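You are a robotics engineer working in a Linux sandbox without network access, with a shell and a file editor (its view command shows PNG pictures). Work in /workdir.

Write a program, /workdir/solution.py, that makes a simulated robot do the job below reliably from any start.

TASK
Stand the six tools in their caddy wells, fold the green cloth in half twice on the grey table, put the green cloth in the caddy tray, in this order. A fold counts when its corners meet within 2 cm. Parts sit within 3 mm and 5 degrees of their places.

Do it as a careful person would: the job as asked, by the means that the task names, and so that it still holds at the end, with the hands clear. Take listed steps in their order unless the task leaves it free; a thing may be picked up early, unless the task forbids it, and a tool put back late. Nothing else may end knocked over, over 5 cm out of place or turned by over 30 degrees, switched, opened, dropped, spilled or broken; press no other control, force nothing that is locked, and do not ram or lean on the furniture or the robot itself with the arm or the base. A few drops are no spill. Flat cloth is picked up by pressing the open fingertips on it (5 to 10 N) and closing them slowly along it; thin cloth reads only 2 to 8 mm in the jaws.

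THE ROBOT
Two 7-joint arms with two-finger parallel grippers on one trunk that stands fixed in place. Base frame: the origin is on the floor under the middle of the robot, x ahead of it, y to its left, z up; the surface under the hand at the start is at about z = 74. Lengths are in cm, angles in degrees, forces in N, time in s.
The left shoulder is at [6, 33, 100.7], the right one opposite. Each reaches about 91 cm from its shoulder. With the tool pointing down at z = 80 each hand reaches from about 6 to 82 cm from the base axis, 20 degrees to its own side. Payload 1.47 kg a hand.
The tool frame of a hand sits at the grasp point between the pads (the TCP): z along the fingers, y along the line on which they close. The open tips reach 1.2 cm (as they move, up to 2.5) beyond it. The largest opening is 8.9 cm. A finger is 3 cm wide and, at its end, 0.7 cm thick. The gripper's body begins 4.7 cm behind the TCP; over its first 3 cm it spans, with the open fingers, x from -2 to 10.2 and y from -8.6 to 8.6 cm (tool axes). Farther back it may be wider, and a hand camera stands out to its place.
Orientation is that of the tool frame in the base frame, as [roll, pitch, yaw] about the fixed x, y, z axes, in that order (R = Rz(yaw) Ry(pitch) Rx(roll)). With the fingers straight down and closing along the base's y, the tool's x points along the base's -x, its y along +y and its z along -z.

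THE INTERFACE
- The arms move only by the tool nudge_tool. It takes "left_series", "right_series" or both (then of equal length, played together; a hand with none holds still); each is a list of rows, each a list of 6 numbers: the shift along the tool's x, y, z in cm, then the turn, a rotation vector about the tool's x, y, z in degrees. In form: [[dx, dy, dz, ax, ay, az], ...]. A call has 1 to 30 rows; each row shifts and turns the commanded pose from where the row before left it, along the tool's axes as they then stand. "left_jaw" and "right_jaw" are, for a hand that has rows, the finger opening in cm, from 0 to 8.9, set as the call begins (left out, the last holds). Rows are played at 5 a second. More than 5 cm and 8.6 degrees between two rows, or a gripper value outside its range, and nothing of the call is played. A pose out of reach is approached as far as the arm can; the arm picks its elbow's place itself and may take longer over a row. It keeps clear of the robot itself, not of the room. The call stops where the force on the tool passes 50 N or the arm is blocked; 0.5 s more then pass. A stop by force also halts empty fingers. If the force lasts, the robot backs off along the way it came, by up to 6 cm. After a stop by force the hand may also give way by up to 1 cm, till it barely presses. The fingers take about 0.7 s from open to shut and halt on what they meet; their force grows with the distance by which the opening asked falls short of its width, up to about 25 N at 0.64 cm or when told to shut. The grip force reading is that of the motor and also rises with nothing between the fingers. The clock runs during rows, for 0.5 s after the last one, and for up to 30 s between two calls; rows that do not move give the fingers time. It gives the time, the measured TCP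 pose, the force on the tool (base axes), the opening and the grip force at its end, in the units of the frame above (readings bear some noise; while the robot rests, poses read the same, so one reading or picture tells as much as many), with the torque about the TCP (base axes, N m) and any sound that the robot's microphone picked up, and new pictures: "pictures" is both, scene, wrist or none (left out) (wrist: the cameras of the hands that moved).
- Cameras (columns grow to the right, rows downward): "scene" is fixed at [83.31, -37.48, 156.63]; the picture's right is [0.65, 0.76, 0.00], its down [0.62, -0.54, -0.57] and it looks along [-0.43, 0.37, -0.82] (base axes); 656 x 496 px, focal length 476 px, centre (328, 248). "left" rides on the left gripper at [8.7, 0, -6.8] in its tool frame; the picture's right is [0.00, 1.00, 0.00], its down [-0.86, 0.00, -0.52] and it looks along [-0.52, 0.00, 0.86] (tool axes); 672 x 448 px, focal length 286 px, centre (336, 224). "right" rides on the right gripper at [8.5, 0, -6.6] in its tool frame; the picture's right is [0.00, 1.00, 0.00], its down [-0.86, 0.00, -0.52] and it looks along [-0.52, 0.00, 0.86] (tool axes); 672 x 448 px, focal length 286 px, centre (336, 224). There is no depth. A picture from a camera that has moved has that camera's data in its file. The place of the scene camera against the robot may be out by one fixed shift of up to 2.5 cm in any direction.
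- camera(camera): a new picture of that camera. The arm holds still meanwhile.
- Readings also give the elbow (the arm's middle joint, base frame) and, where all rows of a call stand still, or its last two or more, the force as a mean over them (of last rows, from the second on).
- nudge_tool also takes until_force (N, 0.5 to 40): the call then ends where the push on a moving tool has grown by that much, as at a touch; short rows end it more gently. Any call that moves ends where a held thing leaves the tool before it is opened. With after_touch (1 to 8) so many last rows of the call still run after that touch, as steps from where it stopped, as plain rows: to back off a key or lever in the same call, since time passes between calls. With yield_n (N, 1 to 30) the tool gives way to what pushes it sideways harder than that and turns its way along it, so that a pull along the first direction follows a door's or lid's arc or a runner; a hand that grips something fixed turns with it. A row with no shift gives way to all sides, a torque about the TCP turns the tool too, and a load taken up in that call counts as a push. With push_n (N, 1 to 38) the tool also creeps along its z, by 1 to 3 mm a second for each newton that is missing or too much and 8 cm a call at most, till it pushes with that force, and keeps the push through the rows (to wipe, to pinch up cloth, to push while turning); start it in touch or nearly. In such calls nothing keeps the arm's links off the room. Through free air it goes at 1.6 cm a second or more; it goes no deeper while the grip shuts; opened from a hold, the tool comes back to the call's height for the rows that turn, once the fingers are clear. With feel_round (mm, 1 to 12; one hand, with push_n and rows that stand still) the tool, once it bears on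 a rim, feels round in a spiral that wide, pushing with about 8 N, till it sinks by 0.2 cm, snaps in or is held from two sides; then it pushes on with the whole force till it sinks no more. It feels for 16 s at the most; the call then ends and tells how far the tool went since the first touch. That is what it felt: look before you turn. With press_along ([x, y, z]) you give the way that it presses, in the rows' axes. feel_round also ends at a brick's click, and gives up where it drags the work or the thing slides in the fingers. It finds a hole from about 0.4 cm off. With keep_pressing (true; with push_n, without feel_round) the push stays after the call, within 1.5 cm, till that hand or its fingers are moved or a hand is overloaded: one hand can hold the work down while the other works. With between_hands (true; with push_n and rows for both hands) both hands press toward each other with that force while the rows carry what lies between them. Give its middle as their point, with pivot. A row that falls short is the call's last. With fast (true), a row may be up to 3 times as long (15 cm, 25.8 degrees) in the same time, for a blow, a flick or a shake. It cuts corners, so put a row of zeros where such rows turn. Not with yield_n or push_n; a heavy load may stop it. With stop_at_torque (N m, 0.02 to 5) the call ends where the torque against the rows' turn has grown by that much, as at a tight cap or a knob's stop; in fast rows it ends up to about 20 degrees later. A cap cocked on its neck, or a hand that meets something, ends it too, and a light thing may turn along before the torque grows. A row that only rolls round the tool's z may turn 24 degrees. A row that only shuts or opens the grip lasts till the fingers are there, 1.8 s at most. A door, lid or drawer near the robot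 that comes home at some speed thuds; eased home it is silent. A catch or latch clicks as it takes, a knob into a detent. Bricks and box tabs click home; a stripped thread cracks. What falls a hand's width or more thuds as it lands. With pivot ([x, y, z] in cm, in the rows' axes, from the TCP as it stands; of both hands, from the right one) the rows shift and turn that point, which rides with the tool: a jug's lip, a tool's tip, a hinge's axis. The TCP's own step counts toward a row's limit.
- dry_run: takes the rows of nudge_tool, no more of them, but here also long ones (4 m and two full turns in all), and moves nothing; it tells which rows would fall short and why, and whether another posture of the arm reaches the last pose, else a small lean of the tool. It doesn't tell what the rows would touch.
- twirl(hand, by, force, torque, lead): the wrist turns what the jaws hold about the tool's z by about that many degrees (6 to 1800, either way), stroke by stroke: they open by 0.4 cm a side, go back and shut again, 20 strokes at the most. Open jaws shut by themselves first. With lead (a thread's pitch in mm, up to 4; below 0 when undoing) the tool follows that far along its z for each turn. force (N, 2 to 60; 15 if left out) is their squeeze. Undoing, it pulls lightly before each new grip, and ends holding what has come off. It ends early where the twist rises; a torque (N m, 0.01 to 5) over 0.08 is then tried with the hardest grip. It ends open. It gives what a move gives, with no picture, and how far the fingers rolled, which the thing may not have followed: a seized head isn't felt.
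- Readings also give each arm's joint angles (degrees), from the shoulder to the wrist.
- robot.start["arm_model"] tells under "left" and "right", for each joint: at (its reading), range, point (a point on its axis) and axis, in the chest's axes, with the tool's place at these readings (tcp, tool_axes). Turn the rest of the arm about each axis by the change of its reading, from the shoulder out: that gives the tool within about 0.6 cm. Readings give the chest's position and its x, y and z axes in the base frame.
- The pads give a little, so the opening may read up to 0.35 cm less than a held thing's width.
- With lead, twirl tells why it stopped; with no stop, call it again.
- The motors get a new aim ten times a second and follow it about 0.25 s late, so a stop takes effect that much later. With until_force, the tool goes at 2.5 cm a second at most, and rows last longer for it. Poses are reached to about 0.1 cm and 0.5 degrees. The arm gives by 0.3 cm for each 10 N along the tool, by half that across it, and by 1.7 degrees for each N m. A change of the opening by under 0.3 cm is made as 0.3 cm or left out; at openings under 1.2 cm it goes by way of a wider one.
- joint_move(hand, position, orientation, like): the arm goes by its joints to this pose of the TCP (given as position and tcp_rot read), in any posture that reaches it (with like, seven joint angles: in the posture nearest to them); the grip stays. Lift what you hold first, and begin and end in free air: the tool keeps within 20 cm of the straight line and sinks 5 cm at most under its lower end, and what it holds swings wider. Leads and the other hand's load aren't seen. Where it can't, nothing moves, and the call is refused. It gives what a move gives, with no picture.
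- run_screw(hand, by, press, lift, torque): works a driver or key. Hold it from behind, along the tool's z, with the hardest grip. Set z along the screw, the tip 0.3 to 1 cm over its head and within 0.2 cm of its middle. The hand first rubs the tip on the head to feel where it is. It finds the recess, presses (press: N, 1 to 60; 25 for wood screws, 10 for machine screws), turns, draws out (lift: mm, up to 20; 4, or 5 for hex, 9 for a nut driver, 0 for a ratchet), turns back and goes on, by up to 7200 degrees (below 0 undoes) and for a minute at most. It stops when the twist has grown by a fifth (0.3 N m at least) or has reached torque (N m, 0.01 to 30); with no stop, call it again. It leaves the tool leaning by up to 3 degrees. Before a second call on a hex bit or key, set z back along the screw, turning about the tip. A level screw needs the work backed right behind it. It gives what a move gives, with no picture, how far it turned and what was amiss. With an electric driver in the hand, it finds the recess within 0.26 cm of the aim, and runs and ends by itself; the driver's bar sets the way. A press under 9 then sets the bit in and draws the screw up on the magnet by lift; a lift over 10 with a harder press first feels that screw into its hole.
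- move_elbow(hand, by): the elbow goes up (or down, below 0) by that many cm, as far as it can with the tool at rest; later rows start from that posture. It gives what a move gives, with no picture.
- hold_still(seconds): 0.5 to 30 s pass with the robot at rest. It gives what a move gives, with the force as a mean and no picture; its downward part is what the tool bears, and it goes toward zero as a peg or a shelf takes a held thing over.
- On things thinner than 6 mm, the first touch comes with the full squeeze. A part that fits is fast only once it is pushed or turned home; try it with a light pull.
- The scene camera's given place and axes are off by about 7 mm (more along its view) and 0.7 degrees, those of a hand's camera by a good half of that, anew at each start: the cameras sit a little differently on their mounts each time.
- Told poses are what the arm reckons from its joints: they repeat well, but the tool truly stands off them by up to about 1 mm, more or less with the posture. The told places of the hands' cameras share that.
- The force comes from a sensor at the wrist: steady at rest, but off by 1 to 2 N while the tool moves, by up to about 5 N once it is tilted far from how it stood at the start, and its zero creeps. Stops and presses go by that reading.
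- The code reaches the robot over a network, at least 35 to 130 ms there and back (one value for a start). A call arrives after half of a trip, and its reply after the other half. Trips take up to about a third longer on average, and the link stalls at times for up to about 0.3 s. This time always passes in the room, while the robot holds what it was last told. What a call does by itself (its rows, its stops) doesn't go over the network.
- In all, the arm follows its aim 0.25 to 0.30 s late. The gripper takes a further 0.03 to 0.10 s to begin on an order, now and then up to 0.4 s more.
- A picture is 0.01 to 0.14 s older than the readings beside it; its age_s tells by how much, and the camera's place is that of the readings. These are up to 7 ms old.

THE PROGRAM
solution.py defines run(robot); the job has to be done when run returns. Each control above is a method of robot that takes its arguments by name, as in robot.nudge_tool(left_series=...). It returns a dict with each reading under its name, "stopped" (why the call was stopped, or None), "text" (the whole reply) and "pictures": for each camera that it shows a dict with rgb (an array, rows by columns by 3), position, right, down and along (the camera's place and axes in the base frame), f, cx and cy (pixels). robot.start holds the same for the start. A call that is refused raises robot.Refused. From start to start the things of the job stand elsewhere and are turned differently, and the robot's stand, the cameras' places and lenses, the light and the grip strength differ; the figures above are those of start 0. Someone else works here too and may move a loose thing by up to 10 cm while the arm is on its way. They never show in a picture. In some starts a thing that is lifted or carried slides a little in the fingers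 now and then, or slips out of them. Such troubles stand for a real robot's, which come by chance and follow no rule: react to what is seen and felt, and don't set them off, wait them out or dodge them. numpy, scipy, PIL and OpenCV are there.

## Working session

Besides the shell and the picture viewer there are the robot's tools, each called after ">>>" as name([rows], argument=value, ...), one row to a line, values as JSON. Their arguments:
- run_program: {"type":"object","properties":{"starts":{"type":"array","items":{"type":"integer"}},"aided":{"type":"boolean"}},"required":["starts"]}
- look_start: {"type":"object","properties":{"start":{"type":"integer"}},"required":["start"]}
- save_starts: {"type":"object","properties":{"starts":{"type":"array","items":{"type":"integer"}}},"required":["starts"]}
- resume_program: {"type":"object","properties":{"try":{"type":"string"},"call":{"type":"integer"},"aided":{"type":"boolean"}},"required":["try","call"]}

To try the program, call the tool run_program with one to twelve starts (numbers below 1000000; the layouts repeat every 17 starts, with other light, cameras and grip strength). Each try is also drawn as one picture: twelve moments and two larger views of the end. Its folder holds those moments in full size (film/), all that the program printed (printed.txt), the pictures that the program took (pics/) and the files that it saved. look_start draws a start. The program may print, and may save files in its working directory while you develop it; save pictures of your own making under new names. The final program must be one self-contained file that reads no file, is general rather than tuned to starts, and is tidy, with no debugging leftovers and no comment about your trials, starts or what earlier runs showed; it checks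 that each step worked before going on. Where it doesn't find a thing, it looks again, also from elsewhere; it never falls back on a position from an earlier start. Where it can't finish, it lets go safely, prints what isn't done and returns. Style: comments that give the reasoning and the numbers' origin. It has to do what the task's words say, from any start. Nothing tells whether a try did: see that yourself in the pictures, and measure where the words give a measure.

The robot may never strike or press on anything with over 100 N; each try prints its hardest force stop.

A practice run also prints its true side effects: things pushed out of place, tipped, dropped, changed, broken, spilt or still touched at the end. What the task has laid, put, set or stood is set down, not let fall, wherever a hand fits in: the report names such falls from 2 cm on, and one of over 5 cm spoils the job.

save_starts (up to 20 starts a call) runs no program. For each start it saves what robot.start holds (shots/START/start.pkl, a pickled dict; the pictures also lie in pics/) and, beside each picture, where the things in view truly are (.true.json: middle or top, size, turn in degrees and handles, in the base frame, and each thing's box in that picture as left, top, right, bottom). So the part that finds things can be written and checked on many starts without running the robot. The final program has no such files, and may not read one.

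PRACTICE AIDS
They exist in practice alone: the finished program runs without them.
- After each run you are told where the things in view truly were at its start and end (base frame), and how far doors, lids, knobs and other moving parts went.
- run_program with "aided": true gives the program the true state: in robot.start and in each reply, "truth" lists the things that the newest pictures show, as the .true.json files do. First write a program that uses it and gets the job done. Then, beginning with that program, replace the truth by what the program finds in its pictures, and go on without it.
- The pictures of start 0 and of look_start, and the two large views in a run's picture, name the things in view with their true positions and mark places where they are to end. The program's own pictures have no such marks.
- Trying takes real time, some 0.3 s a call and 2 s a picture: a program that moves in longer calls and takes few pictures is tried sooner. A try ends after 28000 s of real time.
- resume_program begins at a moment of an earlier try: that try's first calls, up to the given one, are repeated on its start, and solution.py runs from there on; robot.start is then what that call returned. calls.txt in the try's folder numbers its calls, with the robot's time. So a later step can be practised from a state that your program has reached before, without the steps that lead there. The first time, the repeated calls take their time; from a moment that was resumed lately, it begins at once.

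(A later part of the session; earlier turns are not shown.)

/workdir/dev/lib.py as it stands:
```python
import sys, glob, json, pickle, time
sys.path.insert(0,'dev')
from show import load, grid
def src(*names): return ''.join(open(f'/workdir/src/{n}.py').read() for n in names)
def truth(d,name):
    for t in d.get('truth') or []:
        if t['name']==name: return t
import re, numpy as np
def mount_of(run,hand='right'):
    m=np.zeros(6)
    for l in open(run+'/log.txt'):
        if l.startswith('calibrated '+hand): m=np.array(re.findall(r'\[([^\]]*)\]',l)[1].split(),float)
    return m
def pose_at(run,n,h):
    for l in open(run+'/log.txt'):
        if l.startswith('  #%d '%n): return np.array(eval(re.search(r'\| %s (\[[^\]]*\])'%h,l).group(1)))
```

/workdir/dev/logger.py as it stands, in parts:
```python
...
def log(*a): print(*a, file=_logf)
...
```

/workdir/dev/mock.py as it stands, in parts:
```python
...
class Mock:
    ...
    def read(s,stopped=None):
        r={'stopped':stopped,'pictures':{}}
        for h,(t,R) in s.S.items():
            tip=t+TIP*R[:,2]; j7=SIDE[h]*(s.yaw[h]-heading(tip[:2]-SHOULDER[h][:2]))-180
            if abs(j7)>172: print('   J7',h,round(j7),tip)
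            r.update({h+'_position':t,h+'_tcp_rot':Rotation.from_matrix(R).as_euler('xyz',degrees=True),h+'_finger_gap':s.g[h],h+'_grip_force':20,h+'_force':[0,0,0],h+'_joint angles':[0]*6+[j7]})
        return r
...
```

```bash
cd /workdir && grep -n -A48 "def fold_once" src_025/cloth_do.py | cut -c1-170; for s in runs/028_start*; do grep -E "^(  square|  GRIP|  PINCH|== fold1|SETB)" $s/log.txt | grep -A5 square | cut -c1-120 | head -7; done | head -70
```

```text
454:    def fold_once(self, outline, ends):
455-        """Both hands lift the middle line by its ends."""
456-        hands, line = self.hands, unit(ends[1] - ends[0])
457-        merits, poses = zip(*(hands.pinch_pose(hand, end + 1.3 * SIDE[hand] * line, heading(line) + 90, 3, other)
458-                              for hand, end, other in zip(HANDS, ends, ends[::-1])))
459-        log('  fold merits', merits)  # DEV
460-        if min(merits) < -2.5:
461-            shift = hands.shift_into_reach(outline, ends[0])
462-            if np.linalg.norm(shift) < 1 or not hands.drag(outline, shift):
463-                self.spreading.step(outline)
464-            return
465-        hands.pinch(dict(zip(HANDS, poses)), outline, (3, 3.6))
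466-        apart = dist(self.arms.pose("left")[:2], self.arms.pose("right")[:2]) - 0.2
467-        x, y = hands.start + 9, hands.line - 3
468-        yaws = hands.lift_side_by_side(x + 22.5, y, TABLE + 17.5, spare=0.2)
469-        self.lay_fold({"left": np.array([x, y]), "right": np.array([x, y - apart])}, yaws, -AHEAD)
470-        hands.laid_at = x
471-
472-    def fold_again(self, outline, box):
473-        """The doubled cloth is stiff enough to hang square from one pinch in its middle."""
474-        way = across(box.way) * np.sign(across(box.way) @ RIGHT)
475-        p = self.hands.pinch_pose("right", box.middle + BIAS * way, heading(way), 6)[1]
476-        self.hands.pinch({"right": p}, outline, DOUBLE, thickness=0.45)
477-        self.hands.carry(right=at_height(p, TABLE + 17.5), step=2)
478-        self.lay_fold({"right": box.middle + 13 * way}, {"right": p[3]}, way)
479-
480-    def put_in_tray(self, outline, box):
481-        """Lift the folded cloth by its last fold, which holds all four layers, and lay it in the tray."""
482-        place, hands, caddy = self.place, self.hands, self.place.caddy
483-        tray = caddy.to_base(TRAY_MIDDLE)
484-        # One finger stands 5 cm in from the fold and the other on the table beside it.
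485-        point = box.to_base((box.edge(0, 1, 0, 3) - 2.3, 0))
486-        # It hangs 13 cm deep and is drawn in over a wall, which turns its lower edge back as the table would.
487-        path = ((-12.5, 17.5), (-12.5, 14.2), (-6, 12), (3, 3.8), (5.6, 2.8), (5, 1.3))
488-        options = []
489-        for drawn, turn in itertools.product(caddy.yaw + np.array([0, 90, 180]), (90, -90)):
490-            grip_yaw, grip_room = free_yaw("right", point, heading(box.way) + turn)
491-            yaw, room = free_yaw("right", tray, drawn + turn)
492-            poses = [in_reach("right", pose(tray + on * towards(drawn), FLOOR + z, yaw), 1.5) for on, z in path]
493-            clearance = min(hand_clearance(p, 6, hands.balls) for p in poses + [at_height(poses[-1], FLOOR)])
494-            merit = 3 * min(clearance, 0.6) + 0.1 * (min(room, 35) + min(grip_room, 35)) - 0.003 * abs(yaw - grip_yaw)
495-            options.append((merit - 0.2 * np.linalg.norm(poses[-1][4:]), pose(point, TABLE, grip_yaw), poses, towards(drawn)))
496-        log('  tray merits', np.array([o[0] for o in options]))  # DEV
497-        _, grip, poses, way = max(options, key=lambda option: option[0])
498-        place.park("left")
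499-        hands.pinch({"right": grip}, outline, (6, 6.5), thickness=0.45)
500-        high = CLEAR + 14
501-        hands.carry(right=[at_height(grip, TABLE + 3), pose(point - 8 * box.way, TABLE + 18, grip[3])], step=2)
502-        hands.carry(right=[at_height(self.arms.pose("right"), high), in_reach("right", at_height(poses[0], high)), poses[0]],
  square [-87.    31.51  31.37   2.96] in [[-0.0, -0.4, 1.3], [0.6, 1.5, 0.1], [-0.9, 0.4, 0.4], [-0.0, 0.1, 0.3]]
  PINCH l A 3.6 closing off diag 11 lean 0
  PINCH r B 3.6 closing off diag 3 lean 0
  GRIP 3.2 6 0.24 0.41
  square [-89.    31.63  31.36   0.68] in [[0.2, -1.0, 0.9], [-0.3, -0.0, 0.2], [-0.7, 0.3, 0.4], [0.2, 0.6, 0.5]]
  PINCH l D 15.4 closing off diag 2 lean 0
  PINCH r B 15.1 closing off diag 4 lean 0
  square [-89.5   31.53  31.61   2.58] in [[0.5, -0.3, 0.0], [-0.3, -0.3, 0.2], [-0.4, -0.5, 0.0], [0.5, 2.3, 0.3]]
  PINCH l D 3.6 closing off diag 5 lean 0
  PINCH r A 3.2 closing off diag 8 lean 0
  GRIP 3.2 6 0.23 0.0
  GRIP 3.8 8 0.27
  square [-89.    31.7   31.47   0.84] in [[0.0, -0.4, 0.2], [-0.0, -0.2, 0.2], [-0.5, -0.3, 0.0], [-0.6, 0.6, 0.2]]
  PINCH l D 15.0 closing off diag 5 lean 0
  square [-87.5   31.5   31.64   1.89] in [[-0.7, -0.1, 0.1], [0.4, -0.2, 0.5], [4.1, 2.6, 0.0], [-0.3, -0.3, 0.0]]
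  PINCH l D 4.0 closing off diag 8 lean 0
  PINCH r A 4.6 closing off diag 4 lean 0
  GRIP 3.2 6 0.24 0.31
  square [-89.    29.69  31.49   1.61] in [[0.3, 0.1, 0.6], [1.2, -0.1, 0.5], [0.9, 0.3, 0.0], [-1.0, 0.7, 0.0]]
  PINCH l D 4.0 closing off diag 3 lean 0
  PINCH r A 4.2 closing off diag 1 lean 0
  square [-92.    31.7   31.53   1.15] in [[-0.6, -0.6, 0.0], [-0.2, -0.0, 0.0], [-0.5, -0.3, 0.0], [0.9, 0.0, 0.0]]
  PINCH l D 15.2 closing off diag 0 lean 0
  PINCH r C 15.3 closing off diag 5 lean 0
  GRIP 3 6 0.29 0.29
  PINCH l D 14.8 closing off diag 3 lean 0
  PINCH r B 15.0 closing off diag 4 lean 0
  square [-89.    31.58  31.67   0.46] in [[0.1, -0.5, 0.3], [-0.1, -0.3, 0.6], [-0.5, -0.5, 0.2], [-0.5, 0.0, 0.2]]
  PINCH l A 15.4 closing off diag 3 lean 0
  PINCH r B 15.4 closing off diag 3 lean 0
  GRIP 3 6 0.23 0.23
  PINCH l A 14.3 closing off diag 8 lean 0
  PINCH r B 14.7 closing off diag 0 lean 0
  square [-90.    31.51  31.36   1.44] in [[-0.1, -0.6, 0.0], [-0.7, -0.5, 0.0], [-0.9, 0.2, 0.5], [1.1, -0.2, 0.0]]
  PINCH l D 15.6 closing off diag 0 lean 0
  PINCH r C 15.5 closing off diag 6 lean 0
  GRIP 3 6 0.27 0.27
  PINCH l D 15.6 closing off diag 0 lean 0
  PINCH r C 15.6 closing off diag 5 lean 0
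  square [-89.    31.59  31.76   1.86] in [[-0.6, -0.2, 0.1], [2.2, 1.1, 1.7], [-1.0, -0.2, 0.0], [-0.3, 0.1, 0.3]]
  PINCH l D 14.9 closing off diag 4 lean 0
  PINCH r A 14.7 closing off diag 7 lean 0
  GRIP 3 6 0.2 0.28
  PINCH l D 10.2 closing off diag 0 lean 0
  PINCH r A 14.0 closing off diag 0 lean 0
  square [-90.    31.74  31.84   0.48] in [[-0.6, -0.5, 0.0], [-0.2, -0.2, 0.0], [-0.4, -0.7, 0.7], [-0.4, -0.2, 0.0]]
  PINCH l B 15.6 closing off diag 3 lean 0
  PINCH r C 15.8 closing off diag 5 lean 0
  GRIP 3 6 0.29 0.29
  PINCH l B 15.0 closing off diag 3 lean 0
  PINCH r D 15.4 closing off diag 4 lean 0
  square [-89.    31.23  29.76   0.88] in [[0.7, 3.8, 0.0], [-0.9, 0.3, 0.1], [-0.0, -0.5, 0.9], [0.3, 0.7, 0.0]]
  PINCH l D 3.0 closing off diag 16 lean 0
  PINCH r C 4.6 closing off diag 15 lean 0
  GRIP 3.2 6 0.43 0.27
  square [-91.    31.44  31.23   0.49] in [[0.0, 0.1, 0.0], [-0.3, 0.3, 0.0], [-0.5, -0.8, 0.7], [0.0, -0.1, 0.2]]
  PINCH l D 14.8 closing off diag 4 lean 0
  PINCH r B 15.6 closing off diag 5 lean 0
  square [-92.    30.66  31.49   1.78] in [[-0.1, -0.5, 0.4], [0.5, -0.1, 0.1], [-0.0, 2.7, 0.0], [0.6, -0.3, 0.7]]
  PINCH l B 15.5 closing off diag 3 lean 0
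  PINCH r C 13.2 closing off diag 5 lean 0
  GRIP 3 6 0.28 0.21
SETBACK stopped in row 13 (left hand): the arm was blocked (arm near the other arm); the commanded pose is now the measu
```

```bash
cd /workdir && python3 - <<'E'
import re,glob,numpy as np,collections
res=collections.defaultdict(list)
for d in sorted(glob.glob('runs/0*_start*')):
    try: L=open(d+'/log.txt').read().split('\n')
    except: continue
    kind=None
    for i,l in enumerate(L):
        if l.startswith('  PINCH') and len(l.split())>3:
            try: kind='mid' if float(l.split()[3])>13 and any(m.startswith('  fold merits') for m in L[max(0,i-14):i]) else 'other'
            except: pass
        if l.startswith('  GRIP') and kind:
            g=l.split()[1:]
            try: res[(kind,g[0],g[1],d[5:8] if kind=='mid' else '')]+= [float(x) for x in g[2:]]
            except: pass
for k,v in sorted(res.items()): 
    v=np.array(v); print(k,len(v),'miss',(v<0.17).sum(), np.round(v,2) if k[0]=='mid' else '')
E
ls dev/m_sl.py dev/m_catch.py; sed -n 1,60p dev/m_sl.py; ls -d runs/0[2-4]*_start* | cut -c6-8 | uniq -c | tr '\n' ' '
```

```text
('mid', '3', '6', '014') 8 miss 0 [0.29 0.29 0.27 0.27 0.27 0.27 0.29 0.29]
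('mid', '3', '6', '025') 10 miss 2 [0.27 0.27 0.   0.23 0.24 0.24 0.23 0.   0.17 0.28]
('mid', '3', '6', '028') 36 miss 9 [0.27 0.27 0.2  0.   0.27 0.27 0.23 0.   0.29 0.29 0.   0.   0.23 0.23
 0.21 0.23 0.27 0.27 0.21 0.23 0.   0.23 0.2  0.28 0.16 0.   0.29 0.29
 0.25 0.25 0.08 0.24 0.   0.24 0.28 0.21]
('mid', '3.6', '8', '025') 3 miss 0 [0.23 0.27 0.24]
('mid', '3.6', '8', '028') 9 miss 3 [0.24 0.   0.29 0.   0.27 0.2  0.48 0.27 0.11]
('mid', '4.5', '8', '029') 18 miss 0 [0.25 0.25 0.99 0.23 0.97 0.41 0.23 0.27 0.24 0.32 0.25 1.01 0.4  0.25
 1.   0.27 0.84 0.32]
('mid', '4.5', '8', '033') 20 miss 0 [0.24 0.56 0.25 0.25 0.92 0.99 0.27 0.99 0.25 0.25 0.68 0.31 0.24 0.24
 0.92 0.52 0.68 0.65 0.32 0.28]
('mid', '4.5', '8', '036') 20 miss 0 [0.24 0.32 0.4  0.36 0.49 0.23 0.24 0.44 0.25 0.25 0.29 0.23 0.84 0.24
 0.97 0.29 0.24 1.05 0.84 0.45]
('mid', '4.5', '8', '037') 18 miss 0 [0.27 0.27 0.26 0.26 0.24 0.24 0.35 0.25 0.29 0.24 0.6  0.39 0.71 0.24
 0.43 0.25 0.24 0.28]
('mid', '4.5', '8', '049') 24 miss 0 [0.24 0.76 0.26 0.32 0.24 0.28 0.23 0.64 0.23 0.23 0.24 0.24 0.24 0.27
 0.23 0.68 0.53 0.24 0.24 0.24 0.33 0.25 0.35 0.24]
('mid', '4.5', '8', '050') 26 miss 0 [0.31 0.29 0.92 0.36 0.24 0.24 0.24 0.32 0.32 0.24 0.24 0.45 0.24 0.24
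 0.36 0.23 0.26 0.23 0.25 0.33 0.56 0.68 0.99 0.99 0.41 0.24]
('other', '2.6', '7', '') 3 miss 0 
('other', '3', '15', '') 2 miss 0 
('other', '3', '6', '') 6 miss 0 
('other', '3.2', '6', '') 796 miss 49 
('other', '3.5', '6', '') 515 miss 71 
('other', '3.8', '8', '') 16 miss 0 
('other', '4', '6', '') 3 miss 0 
('other', '4.0', '6', '') 1 miss 0 
('other', '4.2', '10', '') 7 miss 0 
('other', '4.2', '8', '') 51 miss 4 
('other', '4.5', '10', '') 54 miss 8 
('other', '4.5', '15', '') 1 miss 0 
('other', '4.5', '6', '') 6 miss 0 
('other', '4.5', '8', '') 2 miss 0 
('other', '5', '10', '') 2 miss 0 
('other', '5', '6', '') 4 miss 0 
('other', '5', '8', '') 3 miss 0 
('other', '5.0', '0', '') 1 miss 0 
('other', '5.0', '6', '') 2 miss 0 
('other', '5.0', '8', '') 1 miss 0 
('other', '5.6', '9', '') 2 miss 0 
('other', '6', '12', '') 11 miss 0 
('other', '6', '6', '') 10 miss 0 
('other', '6.0', '10', '') 1 miss 0 
('other', '6.5', '0', '') 3 miss 0 
('other', '6.5', '6', '') 7 miss 0 
('other', '6.5', '8', '') 3 miss 0 
dev/m_catch.py
dev/m_sl.py
BIAS = 0.15; FOLD1 = (4.5, 8); SWAY = 2
def guarded(c, f, *a):
    try: return f(c, *a)
    except (ValueError, TypeError, IndexError, c.arms.robot.Refused) as e: log("SETBACK code", repr(e))
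    except Setback as s:
        log('SETBACK', s); c.hands.release(); raise GiveUp('stop')
def close(c, hs, opening, push, step=0.75):
    c.arms.stay(hs, 2, push_n=push)
    for g in (*np.arange(opening - step, 1.4, -step), 0): c.arms.stay(hs, 1, jaw=g, push_n=push)
def turned(p, about, by, to):
    R = np.array([towards(by), across(towards(by))]).T
    return pose(to + R @ (p[:2] - about), p[2], p[3] + by, R @ p[4:])
def layers(c, label, u=None):
    """true corners in the order of the stack, from the top, in (u: away from fold 2, v: away from fold 1)"""
    C = DEV_corners(c)[c.stack]; ref = C[1:3].mean(0); u, v = c.u, c.v
    log('**', label, *['%s(%.1f %.1f %.1f)' % ('ABCD'[k], (p - ref)[:2] @ u, (p - ref)[:2] @ v, p[2] - 74.1) for k, p in zip(c.stack, C)],
        'max', DEV_meet(c).split()[-1][:-1], 'g %.2f %.2f' % (c.arms.gap('left'), c.arms.gap('right')), c.arms.robot.n)
def pairs(c, label):
    C = DEV_corners(c); v = -c.fold_way
    log('**', label, *['%s(%.1f %.1f %.1f)' % ('ABCD'[t], (C[t] - C[b])[:2] @ across(v), (C[t] - C[b])[:2] @ v, C[t, 2] - 74.1) for t, b in c.pairs], c.arms.robot.n)
def slide(c, points, shifts, push, opening=2.0):
    hands, arms, place = c.hands, c.arms, c.place
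    poses = {h: hands.pinch_pose(h, p, heading(shifts[h]) + 90, opening, points.get(OTHER[h]), shift=shifts[h])[1] for h, p in points.items()}
    between, ways = np.mean([p[:2] for p in poses.values()], axis=0), {}
    for hand, p in poses.items():
        out = pose(p[:2] + 7 * unit(p[:2] - between), CLEAR, p[3], p[4:]); way = place.way_to(hand, out)
        ways[hand] = [in_reach(hand, q, 1) for q in (way[0], way[-1], at_height(p, CLEAR), at_height(p, TABLE + 6))]
    place.go(**ways, jaw=opening)
    hands.sink(poses, opening); arms.stay(poses, 1, push_n=push)
    hands.slide(shifts, push); hands.rise(poses)
def fix1(c, box, setback, push):
    C = DEV_corners(c)[:, :2]; v = -box.way; points, shifts = {}, {}
    d = [C[b] - setback * v - C[t] for t, b in c.pairs]
    if max(map(np.linalg.norm, d)) < 0.55: return False
    ends = [C[t] for t, b in c.pairs]; line = ends[1] - ends[0]; turn = (d[1] - d[0]) @ across(unit(line)) / np.linalg.norm(line)
    for h, e, dd in zip(HANDS, ends, d):
        points[h] = e + 4 * SIDE[h] * unit(line) - (3.5 if dd @ v > -0.3 else 10.5) * v
        shifts[h] = (d[0] + d[1]) / 2 + turn * across(points[h] - np.mean(ends, axis=0))
    log('** slide', push, *[np.round([s @ across(v), s @ v], 1) for s in shifts.values()])
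    slide(c, points, shifts, push); return True
def fix2(c, box, push):
    C = DEV_corners(c)[c.stack, :2]; d = C[1:3].mean(0) - 0.2 * c.u - C[0]
    if np.linalg.norm(d) < 0.7: d = d + 0.7 * c.u
    log('** slide', push, np.round([d @ c.u, d @ c.v], 1)); C0 = DEV_corners(c)[c.stack]
    slide(c, {'right': C[0] - 3 * c.u - 3 * c.v}, {'right': d}, push)
    return C0
def moved(c, C0):
    D = (DEV_corners(c)[c.stack] - C0)[:, :2]; log('** moved', *['(%.1f %.1f)' % (d @ c.u, d @ c.v) for d in D])
def fold2(c, box, name):
    hands, arms = c.hands, c.arms; v = box.way
    leans, inset = {'plain': ((22, 10), (2.0, 1.7)), 'flat': ((28, 0), (2.0, 1.0)), 'strip': ((28, 0), (2.0, -0.25))}[name]
    C = DEV_corners(c)[:, :2]; poses = {}
    for hand, end, lean, ins in zip(HANDS, (1, -1), leans, inset):
        mid = np.mean([box.edge(1, s, end * 2.5, 3.5, end * 6) for s in (1, -1)])
        point = box.to_base((box.edge(0, end, 0, 2.5) - end * ins, mid))
        poses[hand] = pose(point, TABLE + 1.5 * np.sin(np.radians(lean)), free_yaw(hand, point, heading(v))[0], -lean * end * v)
    L, R = poses['left'], poses['right']
    log('** aim', name, '%.1f' % ((R[:2] - C.mean(0)) @ across(v)), '%.1f' % reach_left_over('left', L))
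    c.place.go(left=c.place.way_to('left', at_height(L, CLEAR) + pose((0, 12), 0, 0)), right=c.place.way_to('right', at_height(R, CLEAR) + pose(-5 * v, 0, 0)), jaw=4.5)
    c.place.go(left=[at_height(L, CLEAR - 2), at_height(L, TABLE + 3)], right=[at_height(R, CLEAR - 2) + pose(-3 * v, 0, 0), at_height(R, TABLE + 3)], step=3)
      1 020       1 021       1 022       1 023       1 024      12 025       1 026       1 027      12 028      12 029       1 030       1 031      12 032      12 033       1 034       1 035      12 036      12 037       1 038       1 039       1 040       1 041       1 042       1 043       1 044       1 045       1 046       1 047       1 048      12 049 
```

```bash
cd /workdir && awk '/^== spread 976/,/^== spread 260/' runs/050_start123/log.txt | cut -c1-260; echo; awk '/^== spread 558/,/^== spread 264/' runs/050_start123/log.txt | cut -c1-260; echo;  awk '/^== spread 476/,/^== spread 238/' runs/050_start119/log.txt | cut -c1-260; grep -A5 -E "^== spread (500|489)" runs/050_start118/log.txt | cut -c1-200; diff <(grep -A26 "def fold_again" src_049/cloth_do.py) <(grep -A26 "def fold_again" src/cloth_do.py)
```

```text
== spread 976 132
  EAR 1.5671054640026718 [ 57.73 -54.22] [np.float64(1.7828575722293662)]
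  hold 15.1 [ 25.77 -22.82] [ 25.93 -54.7 ] True 4.8 None
  hold 11.7 [ 56.71 -26.09] [ 25.77 -22.82] True 3.9 None
  hold -0.5 [ 25.77 -22.82] [ 56.24 -54.24] False -1.1 None
  #133 nudge w1552 t353.4 left_jaw=3.2 right_jaw=3.2  | l [26.4, -27.15, 85.01, 180.2, -0.2, -0.1] 16 F[0.4, 0.5, 0.0] g3.2 0.1 j7 78.7 | r [26.66, -50.12, 85.05, -179.6, -0.0, 0.0] 16 F[-0.1, -0.5, 0.4] g3.16 0.1 j7 -31.3
      cloth [[25.9, -54.8, 74.1], [56.2, -53.0, 74.1], [52.9, -25.0, 74.1], [25.7, -23.2, 74.2]] 0.98 76.6
  same left 0.9411764705882353
  same right 1.0
  PINCH l D 4.0 closing off diag 9 lean 0
  PINCH r A 4.7 closing off diag 9 lean 0
  #134 nudge w1558 t357.6 until_force=4 left_jaw=3.2 right_jaw=3.2  | l [26.29, -27.14, 76.52, 180.1, 0.2, 0.2] 6 F[0.3, 0.4, 0.2] g3.2 0.1 j7 80.2 | r [26.65, -50.18, 76.49, -179.6, -0.0, 0.1] 6 F[-0.1, -0.5, 0.4] g3.16 0.1 j7 -32.1
  #135 nudge w1566 t359.7 until_force=3 TOUCH | l [26.31, -27.2, 74.12, 180.7, -0.2, -0.1] 7 F[0.5, 0.4, 1.0] g3.2 0.3 j7 80.6 | r [26.61, -50.16, 74.16, -179.6, 0.1, 0.0] 7 F[-0.3, -0.2, 1.4] g3.16 0.5 j7 -33.2
  #136 nudge w1572 t360.8 push_n=6  | l [26.34, -27.25, 74.08, 180.7, -0.1, -0.1] 2 F[0.1, 1.5, 4.9] g3.2 0.7 j7 80.7 | r [26.61, -50.21, 74.13, -179.6, 0.1, 0.0] 2 F[-1.5, -0.2, 6.0] g3.16 0.4 j7 -33.2
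  #137 nudge w1577 t361.8 push_n=6  | l [26.42, -28.46, 74.06, 180.6, -0.1, -0.1] 2 F[0.2, 2.2, 6.2] g3.2 0.9 j7 80.6 | r [26.66, -49.14, 74.14, -179.6, 0.2, -0.1] 2 F[-0.4, -1.8, 5.1] g3.16 0.4 j7 -31.0
  #138 nudge w1613 t367.4 push_n=6 left_jaw=0.0 right_jaw=0.0  | l [26.37, -28.55, 74.07, 180.6, 0.1, -0.4] 1 F[0.5, 1.2, 5.6] g0.24 27.9 j7 80.8 | r [26.65, -49.0, 74.14, -179.8, 0.2, -0.1] 1 F[-1.3, 0.3, 6.1] g0.28 5.1 j7 -30.7
  GRIP 3.2 6 0.24 0.28
  #139 nudge w1620 t368.5   | l [26.3, -28.41, 75.04, 180.6, -0.1, -0.3] 2 F[0.7, -0.5, 0.1] g0.24 27.8 j7 80.6 | r [26.5, -49.0, 75.26, -179.9, 0.1, -0.1] 2 F[-0.1, 0.6, 0.3] g0.2 3.4 j7 -30.2
  #140 nudge w1645 t372.1   | l [31.58, -28.13, 109.02, 179.99, 5.54, -12.66] 15 F[0.5, 0.3, 0.0] g0.24 28.0 j7 71.9 | r [31.63, -48.15, 109.0, -180.3, -0.2, 0.2] 15 F[-0.3, -0.1, 0.2] g0.2 2.9 j7 -25.4
  #141 nudge w1655 t373.8 until_force=1.5 TOUCH | r [31.57, -49.34, 108.96, -180.4, -0.1, 0.2] 30 F[-0.1, -0.3, 0.4] g0.08 0.1 j7 -26.8
SETBACK the cloth slipped out
  #142 nudge w1665 t375.4   | r [32.98, -47.0, 103.97, -150.3, -0.12, -0.19] 5 F[0.1, -0.1, -0.4] g0.0 22.9 j7 -49.7
  #143 nudge w1703 t380.5   | l [33.43, -27.96, 76.01, 180.1, 0.1, -0.3] 22 F[0.1, 0.5, 0.3] g0.24 28.0 j7 71.8
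  #144 nudge w1711 t381.8 left_jaw=3.0 right_jaw=3.0  | l [33.45, -27.94, 76.02, 180.1, 0.0, -0.2] 1 F[0.3, 0.3, 0.1] g3.04 0.0 j7 71.8 | r [32.99, -47.02, 103.98, -149.9, -0.04, -0.14] 1 F[-0.1, -0.4, 0.0] g3.0 0.0 j7 -50.1
  #145 nudge w1713 t382.6   | l [33.46, -27.92, 76.14, 180.1, 0.0, -0.2] 1 F[0.2, 0.8, -0.4] g3.04 0.0 j7 71.8 | r [33.0, -47.02, 104.17, -149.9, -0.04, -0.14] 1 F[-0.1, -0.2, 0.3] g3.0 0.1 j7 -50.1
  #146 nudge w1715 t383.9   | l [33.53, -27.88, 80.14, 180.1, 0.0, -0.3] 3 F[0.3, 0.6, -0.1] g3.04 0.1 j7 71.3 | r [33.06, -47.0, 108.16, -149.8, -0.04, -0.14] 3 F[-0.1, -0.4, 0.1] g3.0 0.1 j7 -50.3
  #147 nudge w1722 t387.6   | l [34.08, 13.91, 102.17, 89.8, 0.1, 0.1] 15 F[0.2, -0.2, 0.1] g3.04 0.1 j7 -57.0
  #148 nudge w1727 t390.1 right_jaw=8.9  | r [37.29, -27.79, 112.02, -180.02, 18.1, -0.1] 9 F[-0.3, -0.3, 0.1] g8.88 0.0 j7 -2.4
      cloth [[45.0, -31.3, 74.1], [47.8, -27.4, 75.0], [54.8, -30.5, 75.2], [35.4, -24.2, 74.1]] 0.26 79.2
== spread 260 148

== spread 558 174
  hold 3.0 [ 56.73 -24.77] [ 45.99 -54.64] True 4.6 None
  hold 0.4 [ 45.13 -21.35] [ 25.92 -35.57] False -0.4 None
  hold -0.6 [ 45.13 -21.35] [ 45.99 -54.64] False -2.1 None
  #175 nudge w2174 t467.8 left_jaw=3.2 right_jaw=3.2  | l [55.31, -28.35, 85.05, 160.25, 20.01, -8.5] 16 F[0.8, 0.6, -0.1] g3.2 0.1 j7 41.4 | r [47.68, -50.04, 84.94, -199.6, -0.15, 0.16] 16 F[0.0, -0.1, 0.4] g3.16 0.1 j7 -3.5
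      cloth [[25.8, -35.7, 74.1], [48.8, -26.0, 75.4], [52.9, -24.8, 75.3], [43.0, -51.7, 74.3]] 0.56 76.9
  same left 0.9333333333333333
  same right 0.9688581314878892
  PINCH l C 4.3 closing off diag 54 lean 20
  PINCH r D 5.0 closing off diag 51 lean 0
  #176 nudge w2185 t472.0 until_force=4 left_jaw=3.2 right_jaw=3.2  | l [55.37, -28.34, 76.5, 160.1, 18.71, -6.77] 6 F[0.8, 0.5, -0.1] g3.2 0.1 j7 42.0 | r [47.78, -50.13, 76.5, -199.6, 0.06, -0.13] 6 F[0.0, -0.4, 0.1] g3.16 0.0 j7 -6.0
  #177 nudge w2195 t473.9 until_force=3 TOUCH | l [55.36, -28.39, 74.68, 160.1, 18.71, -6.77] 7 F[1.0, 0.5, 1.0] g3.2 0.0 j7 42.2 | r [47.82, -50.07, 74.44, -200.1, 0.06, -0.13] 7 F[-0.4, -0.4, 0.0] g3.16 0.0 j7 -6.3
  #178 nudge w2202 t474.9 push_n=6  | l [55.53, -28.45, 74.62, 160.18, 18.78, -6.87] 2 F[0.5, 0.9, 4.5] g3.2 0.4 j7 42.1 | r [47.84, -50.05, 74.2, -200.2, 0.15, -0.16] 2 F[-0.3, -0.5, 3.7] g3.16 0.1 j7 -6.4
  #179 nudge w2210 t476.0 push_n=6  | l [55.26, -29.5, 74.62, 160.22, 19.13, -6.78] 2 F[1.3, 2.2, 6.0] g3.25 0.3 j7 42.0 | r [48.26, -49.06, 74.18, -200.2, 0.21, -0.29] 2 F[-0.7, -1.8, 6.0] g3.2 0.1 j7 -4.7
  #180 nudge w2259 t481.6 push_n=6 left_jaw=0.0 right_jaw=0.0  | l [55.29, -29.63, 74.59, 160.2, 19.29, -6.94] 1 F[0.0, 2.1, 6.2] g0.24 3.5 j7 42.0 | r [48.34, -48.98, 74.3, -200.3, 0.34, -0.23] 1 F[0.1, -1.6, 5.3] g0.36 28.3 j7 -4.5
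  GRIP 3.2 6 0.24 0.36
  #181 nudge w2288 t483.2   | l [55.21, -29.51, 74.97, 160.12, 18.84, -6.71] 2 F[0.7, 0.8, 0.2] g0.08 28.0 j7 41.7 | r [48.17, -48.99, 75.14, -200.3, 0.06, -0.13] 2 F[0.7, -0.2, -0.7] g0.36 27.2 j7 -4.2
  #182 nudge w2348 t486.7  stopped in row 14 (left hand): the held thing left the tool; the commanded pose is now the | l [42.57, -28.77, 108.49, 170.79, 11.96, -19.57] 19 F[0.7, 0.4, 0.1] g0.0 22.8 j7 52.7 | r [39.35, -48.7, 108.61, -189.6, -0.12, -0.08] 19 F
SETBACK stopped in row 14 (left hand): the held thing left the tool; the commanded pose is now the measured one
  #183 nudge w2447 t491.3   | l [29.97, 44.93, 104.03, 119.9, 0.11, -0.4] 20 F[0.6, 0.2, 0.5] g0.0 22.8 j7 -53.7
  #184 nudge w2546 t496.4   | r [33.39, -27.74, 76.04, -189.5, 0.1, -0.02] 22 F[0.1, 0.7, 0.2] g0.36 27.9 j7 17.7
  #185 nudge w2559 t497.6 left_jaw=3.0 right_jaw=3.0  | l [29.99, 44.96, 104.01, 120.0, 0.01, -0.22] 1 F[0.5, 0.5, 0.4] g3.0 0.0 j7 -53.7 | r [33.38, -27.74, 76.04, -189.5, 0.1, -0.02] 1 F[-0.2, -0.4, 0.1] g2.96 0.1 j7 17.7
  #186 nudge w2563 t498.4   | l [29.99, 44.97, 104.21, 119.9, 0.06, -0.31] 1 F[0.5, 0.4, 0.4] g3.0 0.1 j7 -53.7 | r [33.39, -27.74, 76.19, -189.5, 0.1, -0.02] 1 F[-0.4, -0.3, 0.3] g2.96 0.0 j7 17.7
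  #187 nudge w2569 t499.7   | l [30.06, 44.9, 108.24, 119.9, 0.15, -0.26] 3 F[0.5, 0.3, 0.4] g3.0 0.2 j7 -54.6 | r [33.36, -27.75, 80.27, -189.5, 0.21, 0.07] 3 F[0.2, -0.4, 0.2] g2.96 0.0 j7 17.3
  #188 nudge w2576 t502.5 right_jaw=8.9  | r [37.49, -27.81, 111.89, -180.02, 17.7, -0.1] 11 F[0.2, -0.4, 0.3] g8.88 0.0 j7 9.1
      cloth [[39.9, -27.7, 74.1], [48.0, -32.0, 74.1], [49.2, -26.7, 75.3], [29.6, -28.6, 75.1]] 0.27 78.5
== spread 264 188

== spread 476 156
  hold 2.5 [ 44.1  -18.02] [ 49.38 -37.45] False 2.1 None
  hold 1.6 [ 44.1  -18.02] [ 64.05 -41.79] False 0.6 None
  #157 nudge w2125 t401.8 left_jaw=3.5 right_jaw=3.5  | l [47.03, -18.89, 84.85, 7.9, -0.34, 0.26] 23 F[0.2, 0.1, 0.2] g3.52 0.1 j7 -114.8 | r [52.07, -35.91, 85.01, -305.6, -0.12, -0.16] 23 F[0.2, 0.0, 0.5] g3.44 0.1 j7 124.1
      cloth [[64.1, -40.8, 75.4], [44.5, -18.2, 74.8], [63.6, -22.3, 74.1], [63.7, -41.8, 75.3]] 0.48 76.5
  same left 0.9584775086505191
  same right 0.9619377162629758
  PINCH l B 2.7 closing off diag 66 lean 0
  PINCH r A 13.0 closing off diag 14 lean 0
  #158 nudge w2132 t406.0 until_force=4 left_jaw=3.5 right_jaw=3.5  | l [47.05, -18.97, 76.55, 7.8, 0.1, 0.01] 6 F[0.0, 0.3, 0.6] g3.52 0.0 j7 -114.5 | r [52.08, -35.89, 76.51, -305.6, 0.17, 0.24] 6 F[0.1, 0.1, 0.5] g3.44 0.0 j7 127.4
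  #159 nudge w2141 t408.1 until_force=3 TOUCH | l [47.05, -18.99, 74.15, 7.8, 0.1, 0.01] 7 F[0.0, 0.2, 1.0] g3.52 0.2 j7 -114.2 | r [52.13, -35.89, 74.26, -305.6, -0.12, -0.16] 7 F[-0.2, 0.6, 1.8] g3.44 0.1 j7 130.5
  #160 nudge w2149 t409.1 push_n=6  | l [47.12, -19.05, 74.12, 7.8, 0.21, -0.07] 2 F[-0.6, 1.3, 6.4] g3.56 1.1 j7 -114.2 | r [52.18, -35.94, 74.21, -305.6, 0.05, -0.28] 2 F[0.2, 1.2, 4.1] g3.44 0.1 j7 130.5
  #161 nudge w2212 t414.7 push_n=6 left_jaw=0.0 right_jaw=0.0  | l [47.19, -19.14, 74.17, 7.8, 0.24, -0.27] 1 F[-0.2, 1.3, 6.9] g0.84 5.7 j7 -114.2 | r [52.23, -36.0, 74.22, -305.8, 0.08, -0.06] 1 F[-1.0, -0.1, 6.2] g0.24 27.9 j7 130.3
  GRIP 3.5 6 0.84 0.24
  #162 nudge w2226 t416.0  stopped in row 2 (left hand): the held thing left the tool; the commanded pose is now the  | l [47.06, -18.98, 75.05, 7.8, 0.13, -0.18] 2 F[0.1, -0.2, 0.2] g0.0 20.7 j7 -114.2 | r [52.08, -35.93, 75.22, -305.8, -0.08, 0.06] 2 F[0.0, 
  #163 nudge w2262 t420.2   | l [32.0, -14.02, 108.97, 0.0, -0.0, 0.0] 18 F[0.5, 0.7, 0.0] g0.0 21.4 j7 -115.4 | r [32.0, -31.7, 108.93, -322.2, -0.0, 0.0] 18 F[0.4, 0.0, 0.4] g0.2 28.1 j7 131.0
SETBACK the cloth slipped out
  #164 nudge w2292 t424.3   | l [29.98, 45.03, 104.01, 119.7, 0.19, -0.12] 17 F[0.6, 0.0, 0.6] g0.0 20.7 j7 -72.4
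  #165 nudge w2342 t429.7   | r [33.97, -16.02, 76.05, -322.2, -0.14, 0.02] 23 F[-0.1, 0.3, 0.5] g0.2 27.8 j7 165.1
  #166 nudge w2351 t430.9 left_jaw=3.0 right_jaw=3.0  | l [29.97, 44.97, 103.98, 120.2, 0.19, -0.12] 1 F[0.6, 0.0, 0.5] g3.0 0.3 j7 -71.9 | r [33.98, -16.01, 76.06, -322.2, -0.14, 0.02] 1 F[0.2, 0.2, 0.5] g3.0 0.2 j7 165.1
  #167 nudge w2355 t431.8   | l [29.98, 44.96, 104.18, 120.2, 0.19, -0.12] 1 F[0.7, 0.0, 0.3] g3.0 0.0 j7 -71.9 | r [34.0, -16.01, 76.33, -322.2, -0.06, 0.08] 1 F[-0.1, 0.4, 0.3] g3.0 0.0 j7 164.5
  #168 nudge w2358 t433.0   | l [30.05, 44.9, 108.16, 120.2, 0.19, -0.12] 3 F[0.4, 0.0, 0.4] g3.0 0.1 j7 -72.2 | r [34.0, -16.01, 80.27, -322.2, -0.06, 0.08] 3 F[0.1, 0.1, 0.4] g3.0 0.1 j7 158.9
  #169 nudge w2370 t438.4 right_jaw=8.9  | r [37.9, -15.99, 112.01, -179.95, 17.9, -0.27] 24 F[0.4, 0.4, 0.9] g8.88 0.1 j7 30.4
      cloth [[43.1, -24.6, 75.1], [53.7, -9.8, 74.1], [49.2, -19.3, 74.6], [42.2, -19.6, 74.4]] 0.25 80.3
== spread 238 169
== spread 489 163
  hold 6.7 [ 61.62 -12.12] [ 29.33 -11.7 ] True 7.0 None
  hold 6.5 [ 61.05 -25.59] [ 30.18 -27.52] True 7.2 None
  hold 3.5 [ 61.62 -12.12] [ 30.18 -27.52] False 3.2 None
  #164 nudge w2276 t408.4 left_jaw=3.2 right_jaw=3.2  | l [56.7, -11.89, 84.92, 89.2, -0.2, 0.0] 19 F[0.1, 0.0, 0.6] g3.23 0.0 j7 -58.4 | r [33.8, -12.32, 84.97, -270.7, -0.0, -0.2] 19 F[0.0, 0.2, 0.5
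      cloth [[60.9, -25.8, 74.1], [49.4, -16.2, 74.1], [30.4, -27.2, 74.2], [30.3, -27.4, 74.5]] 0.49 75.5
--
== spread 500 182
  hold 6.3 [ 25.62 -10.21] [ 25.43 -42.53] True 4.4 None
  hold 5.7 [ 41.06 -11.1 ] [ 40.89 -42.34] True 7.3 None
  hold 3.6 [ 41.06 -11.1 ] [ 25.43 -42.53] False 1.7 None
  #183 nudge w2643 t454.9 left_jaw=3.2 right_jaw=3.2  | l [26.24, -14.91, 85.04, -0.2, -0.3, -0.1] 16 F[0.7, 0.3, 0.3] g3.2 0.1 j7 -122.2 | r [26.19, -37.94, 84.93, -180.21, -1.6, 0.71] 16 F[-0.1, 0.0
      cloth [[41.1, -11.4, 74.5], [41.2, -11.5, 74.1], [40.4, -42.4, 74.2], [40.8, -42.0, 74.3]] 0.5 75.3
2c2
<         """Take one short side by its faces, near the corners, and carry it over onto the other."""
---
>         """Take one short side by its faces and carry it over onto the other."""
4c4
<         line = 5.5 - box.length / 2
---
>         line = GRIP - box.length / 2
9,13c9,12
<             # The far end trails, so the cloth turns a twentieth less than the hand.
<             turn = -wrap(heading(way))
<             goal = np.array([hands.edge - 1.65 + 7, EDGE_Y + 1])
<             hands.tow(outline, way, [end + 7 * way + box.way, goal], [0, 1.05 * turn])
<             hands.where, self.fold_way = goal + (9, 1), -RIGHT
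---
>             middle = (far + end) / 2 - line * box.way
>             goal = np.array([hands.edge - 1.65 + (CLOTH - 0.2) / 2, EDGE_Y - line])
>             hands.tow(outline, way, 8.5, [middle, goal], [0, -wrap(heading(way))])
>             hands.where, self.fold_way = goal, -RIGHT
16c15,16
<         # The fingertips go round the middle line.
---
>         # The fingertips go round the middle line. The folded side droops beside them; they come
>         # down from that side, so that it's laid out flat.
19,21c19,22
<         arc = ((-0.9, 0.35, 45), (-0.55, 0.75, 15), (0, 0.97, -20), (0.5, 0.83, -40), (0.82, 0.52, -40), (1, 0.14, -40))
<         hands.carry(right=[pose(middle + on * radius * way, TABLE + z * radius, yaw, lean * way) for on, z, lean in arc],
<                     step=2, rest=1)
---
>         arc = ((-0.9, 0.35, 0, 45), (-0.55, 0.75, 0.15, 15), (0, 0.95, 0.5, -20), (0.45, 0.8, 1, -40),
>                (0.73, 0.54, 1, -40), (0.91, 0.3, 0.4, -40), (1, 0.14, 0, -40))
>         hands.carry(right=[pose(middle + on * radius * way + SWEEP * aside * box.way, TABLE + z * radius, yaw, lean * way)
>                            for on, z, aside, lean in arc], step=2, rest=1)
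27d27
< 
```

```bash
cd /workdir && S=330 python3 dev/crop.py 5 050_start123:41,60,86,105,124,132,148,167,174,188
```

```text
10
```

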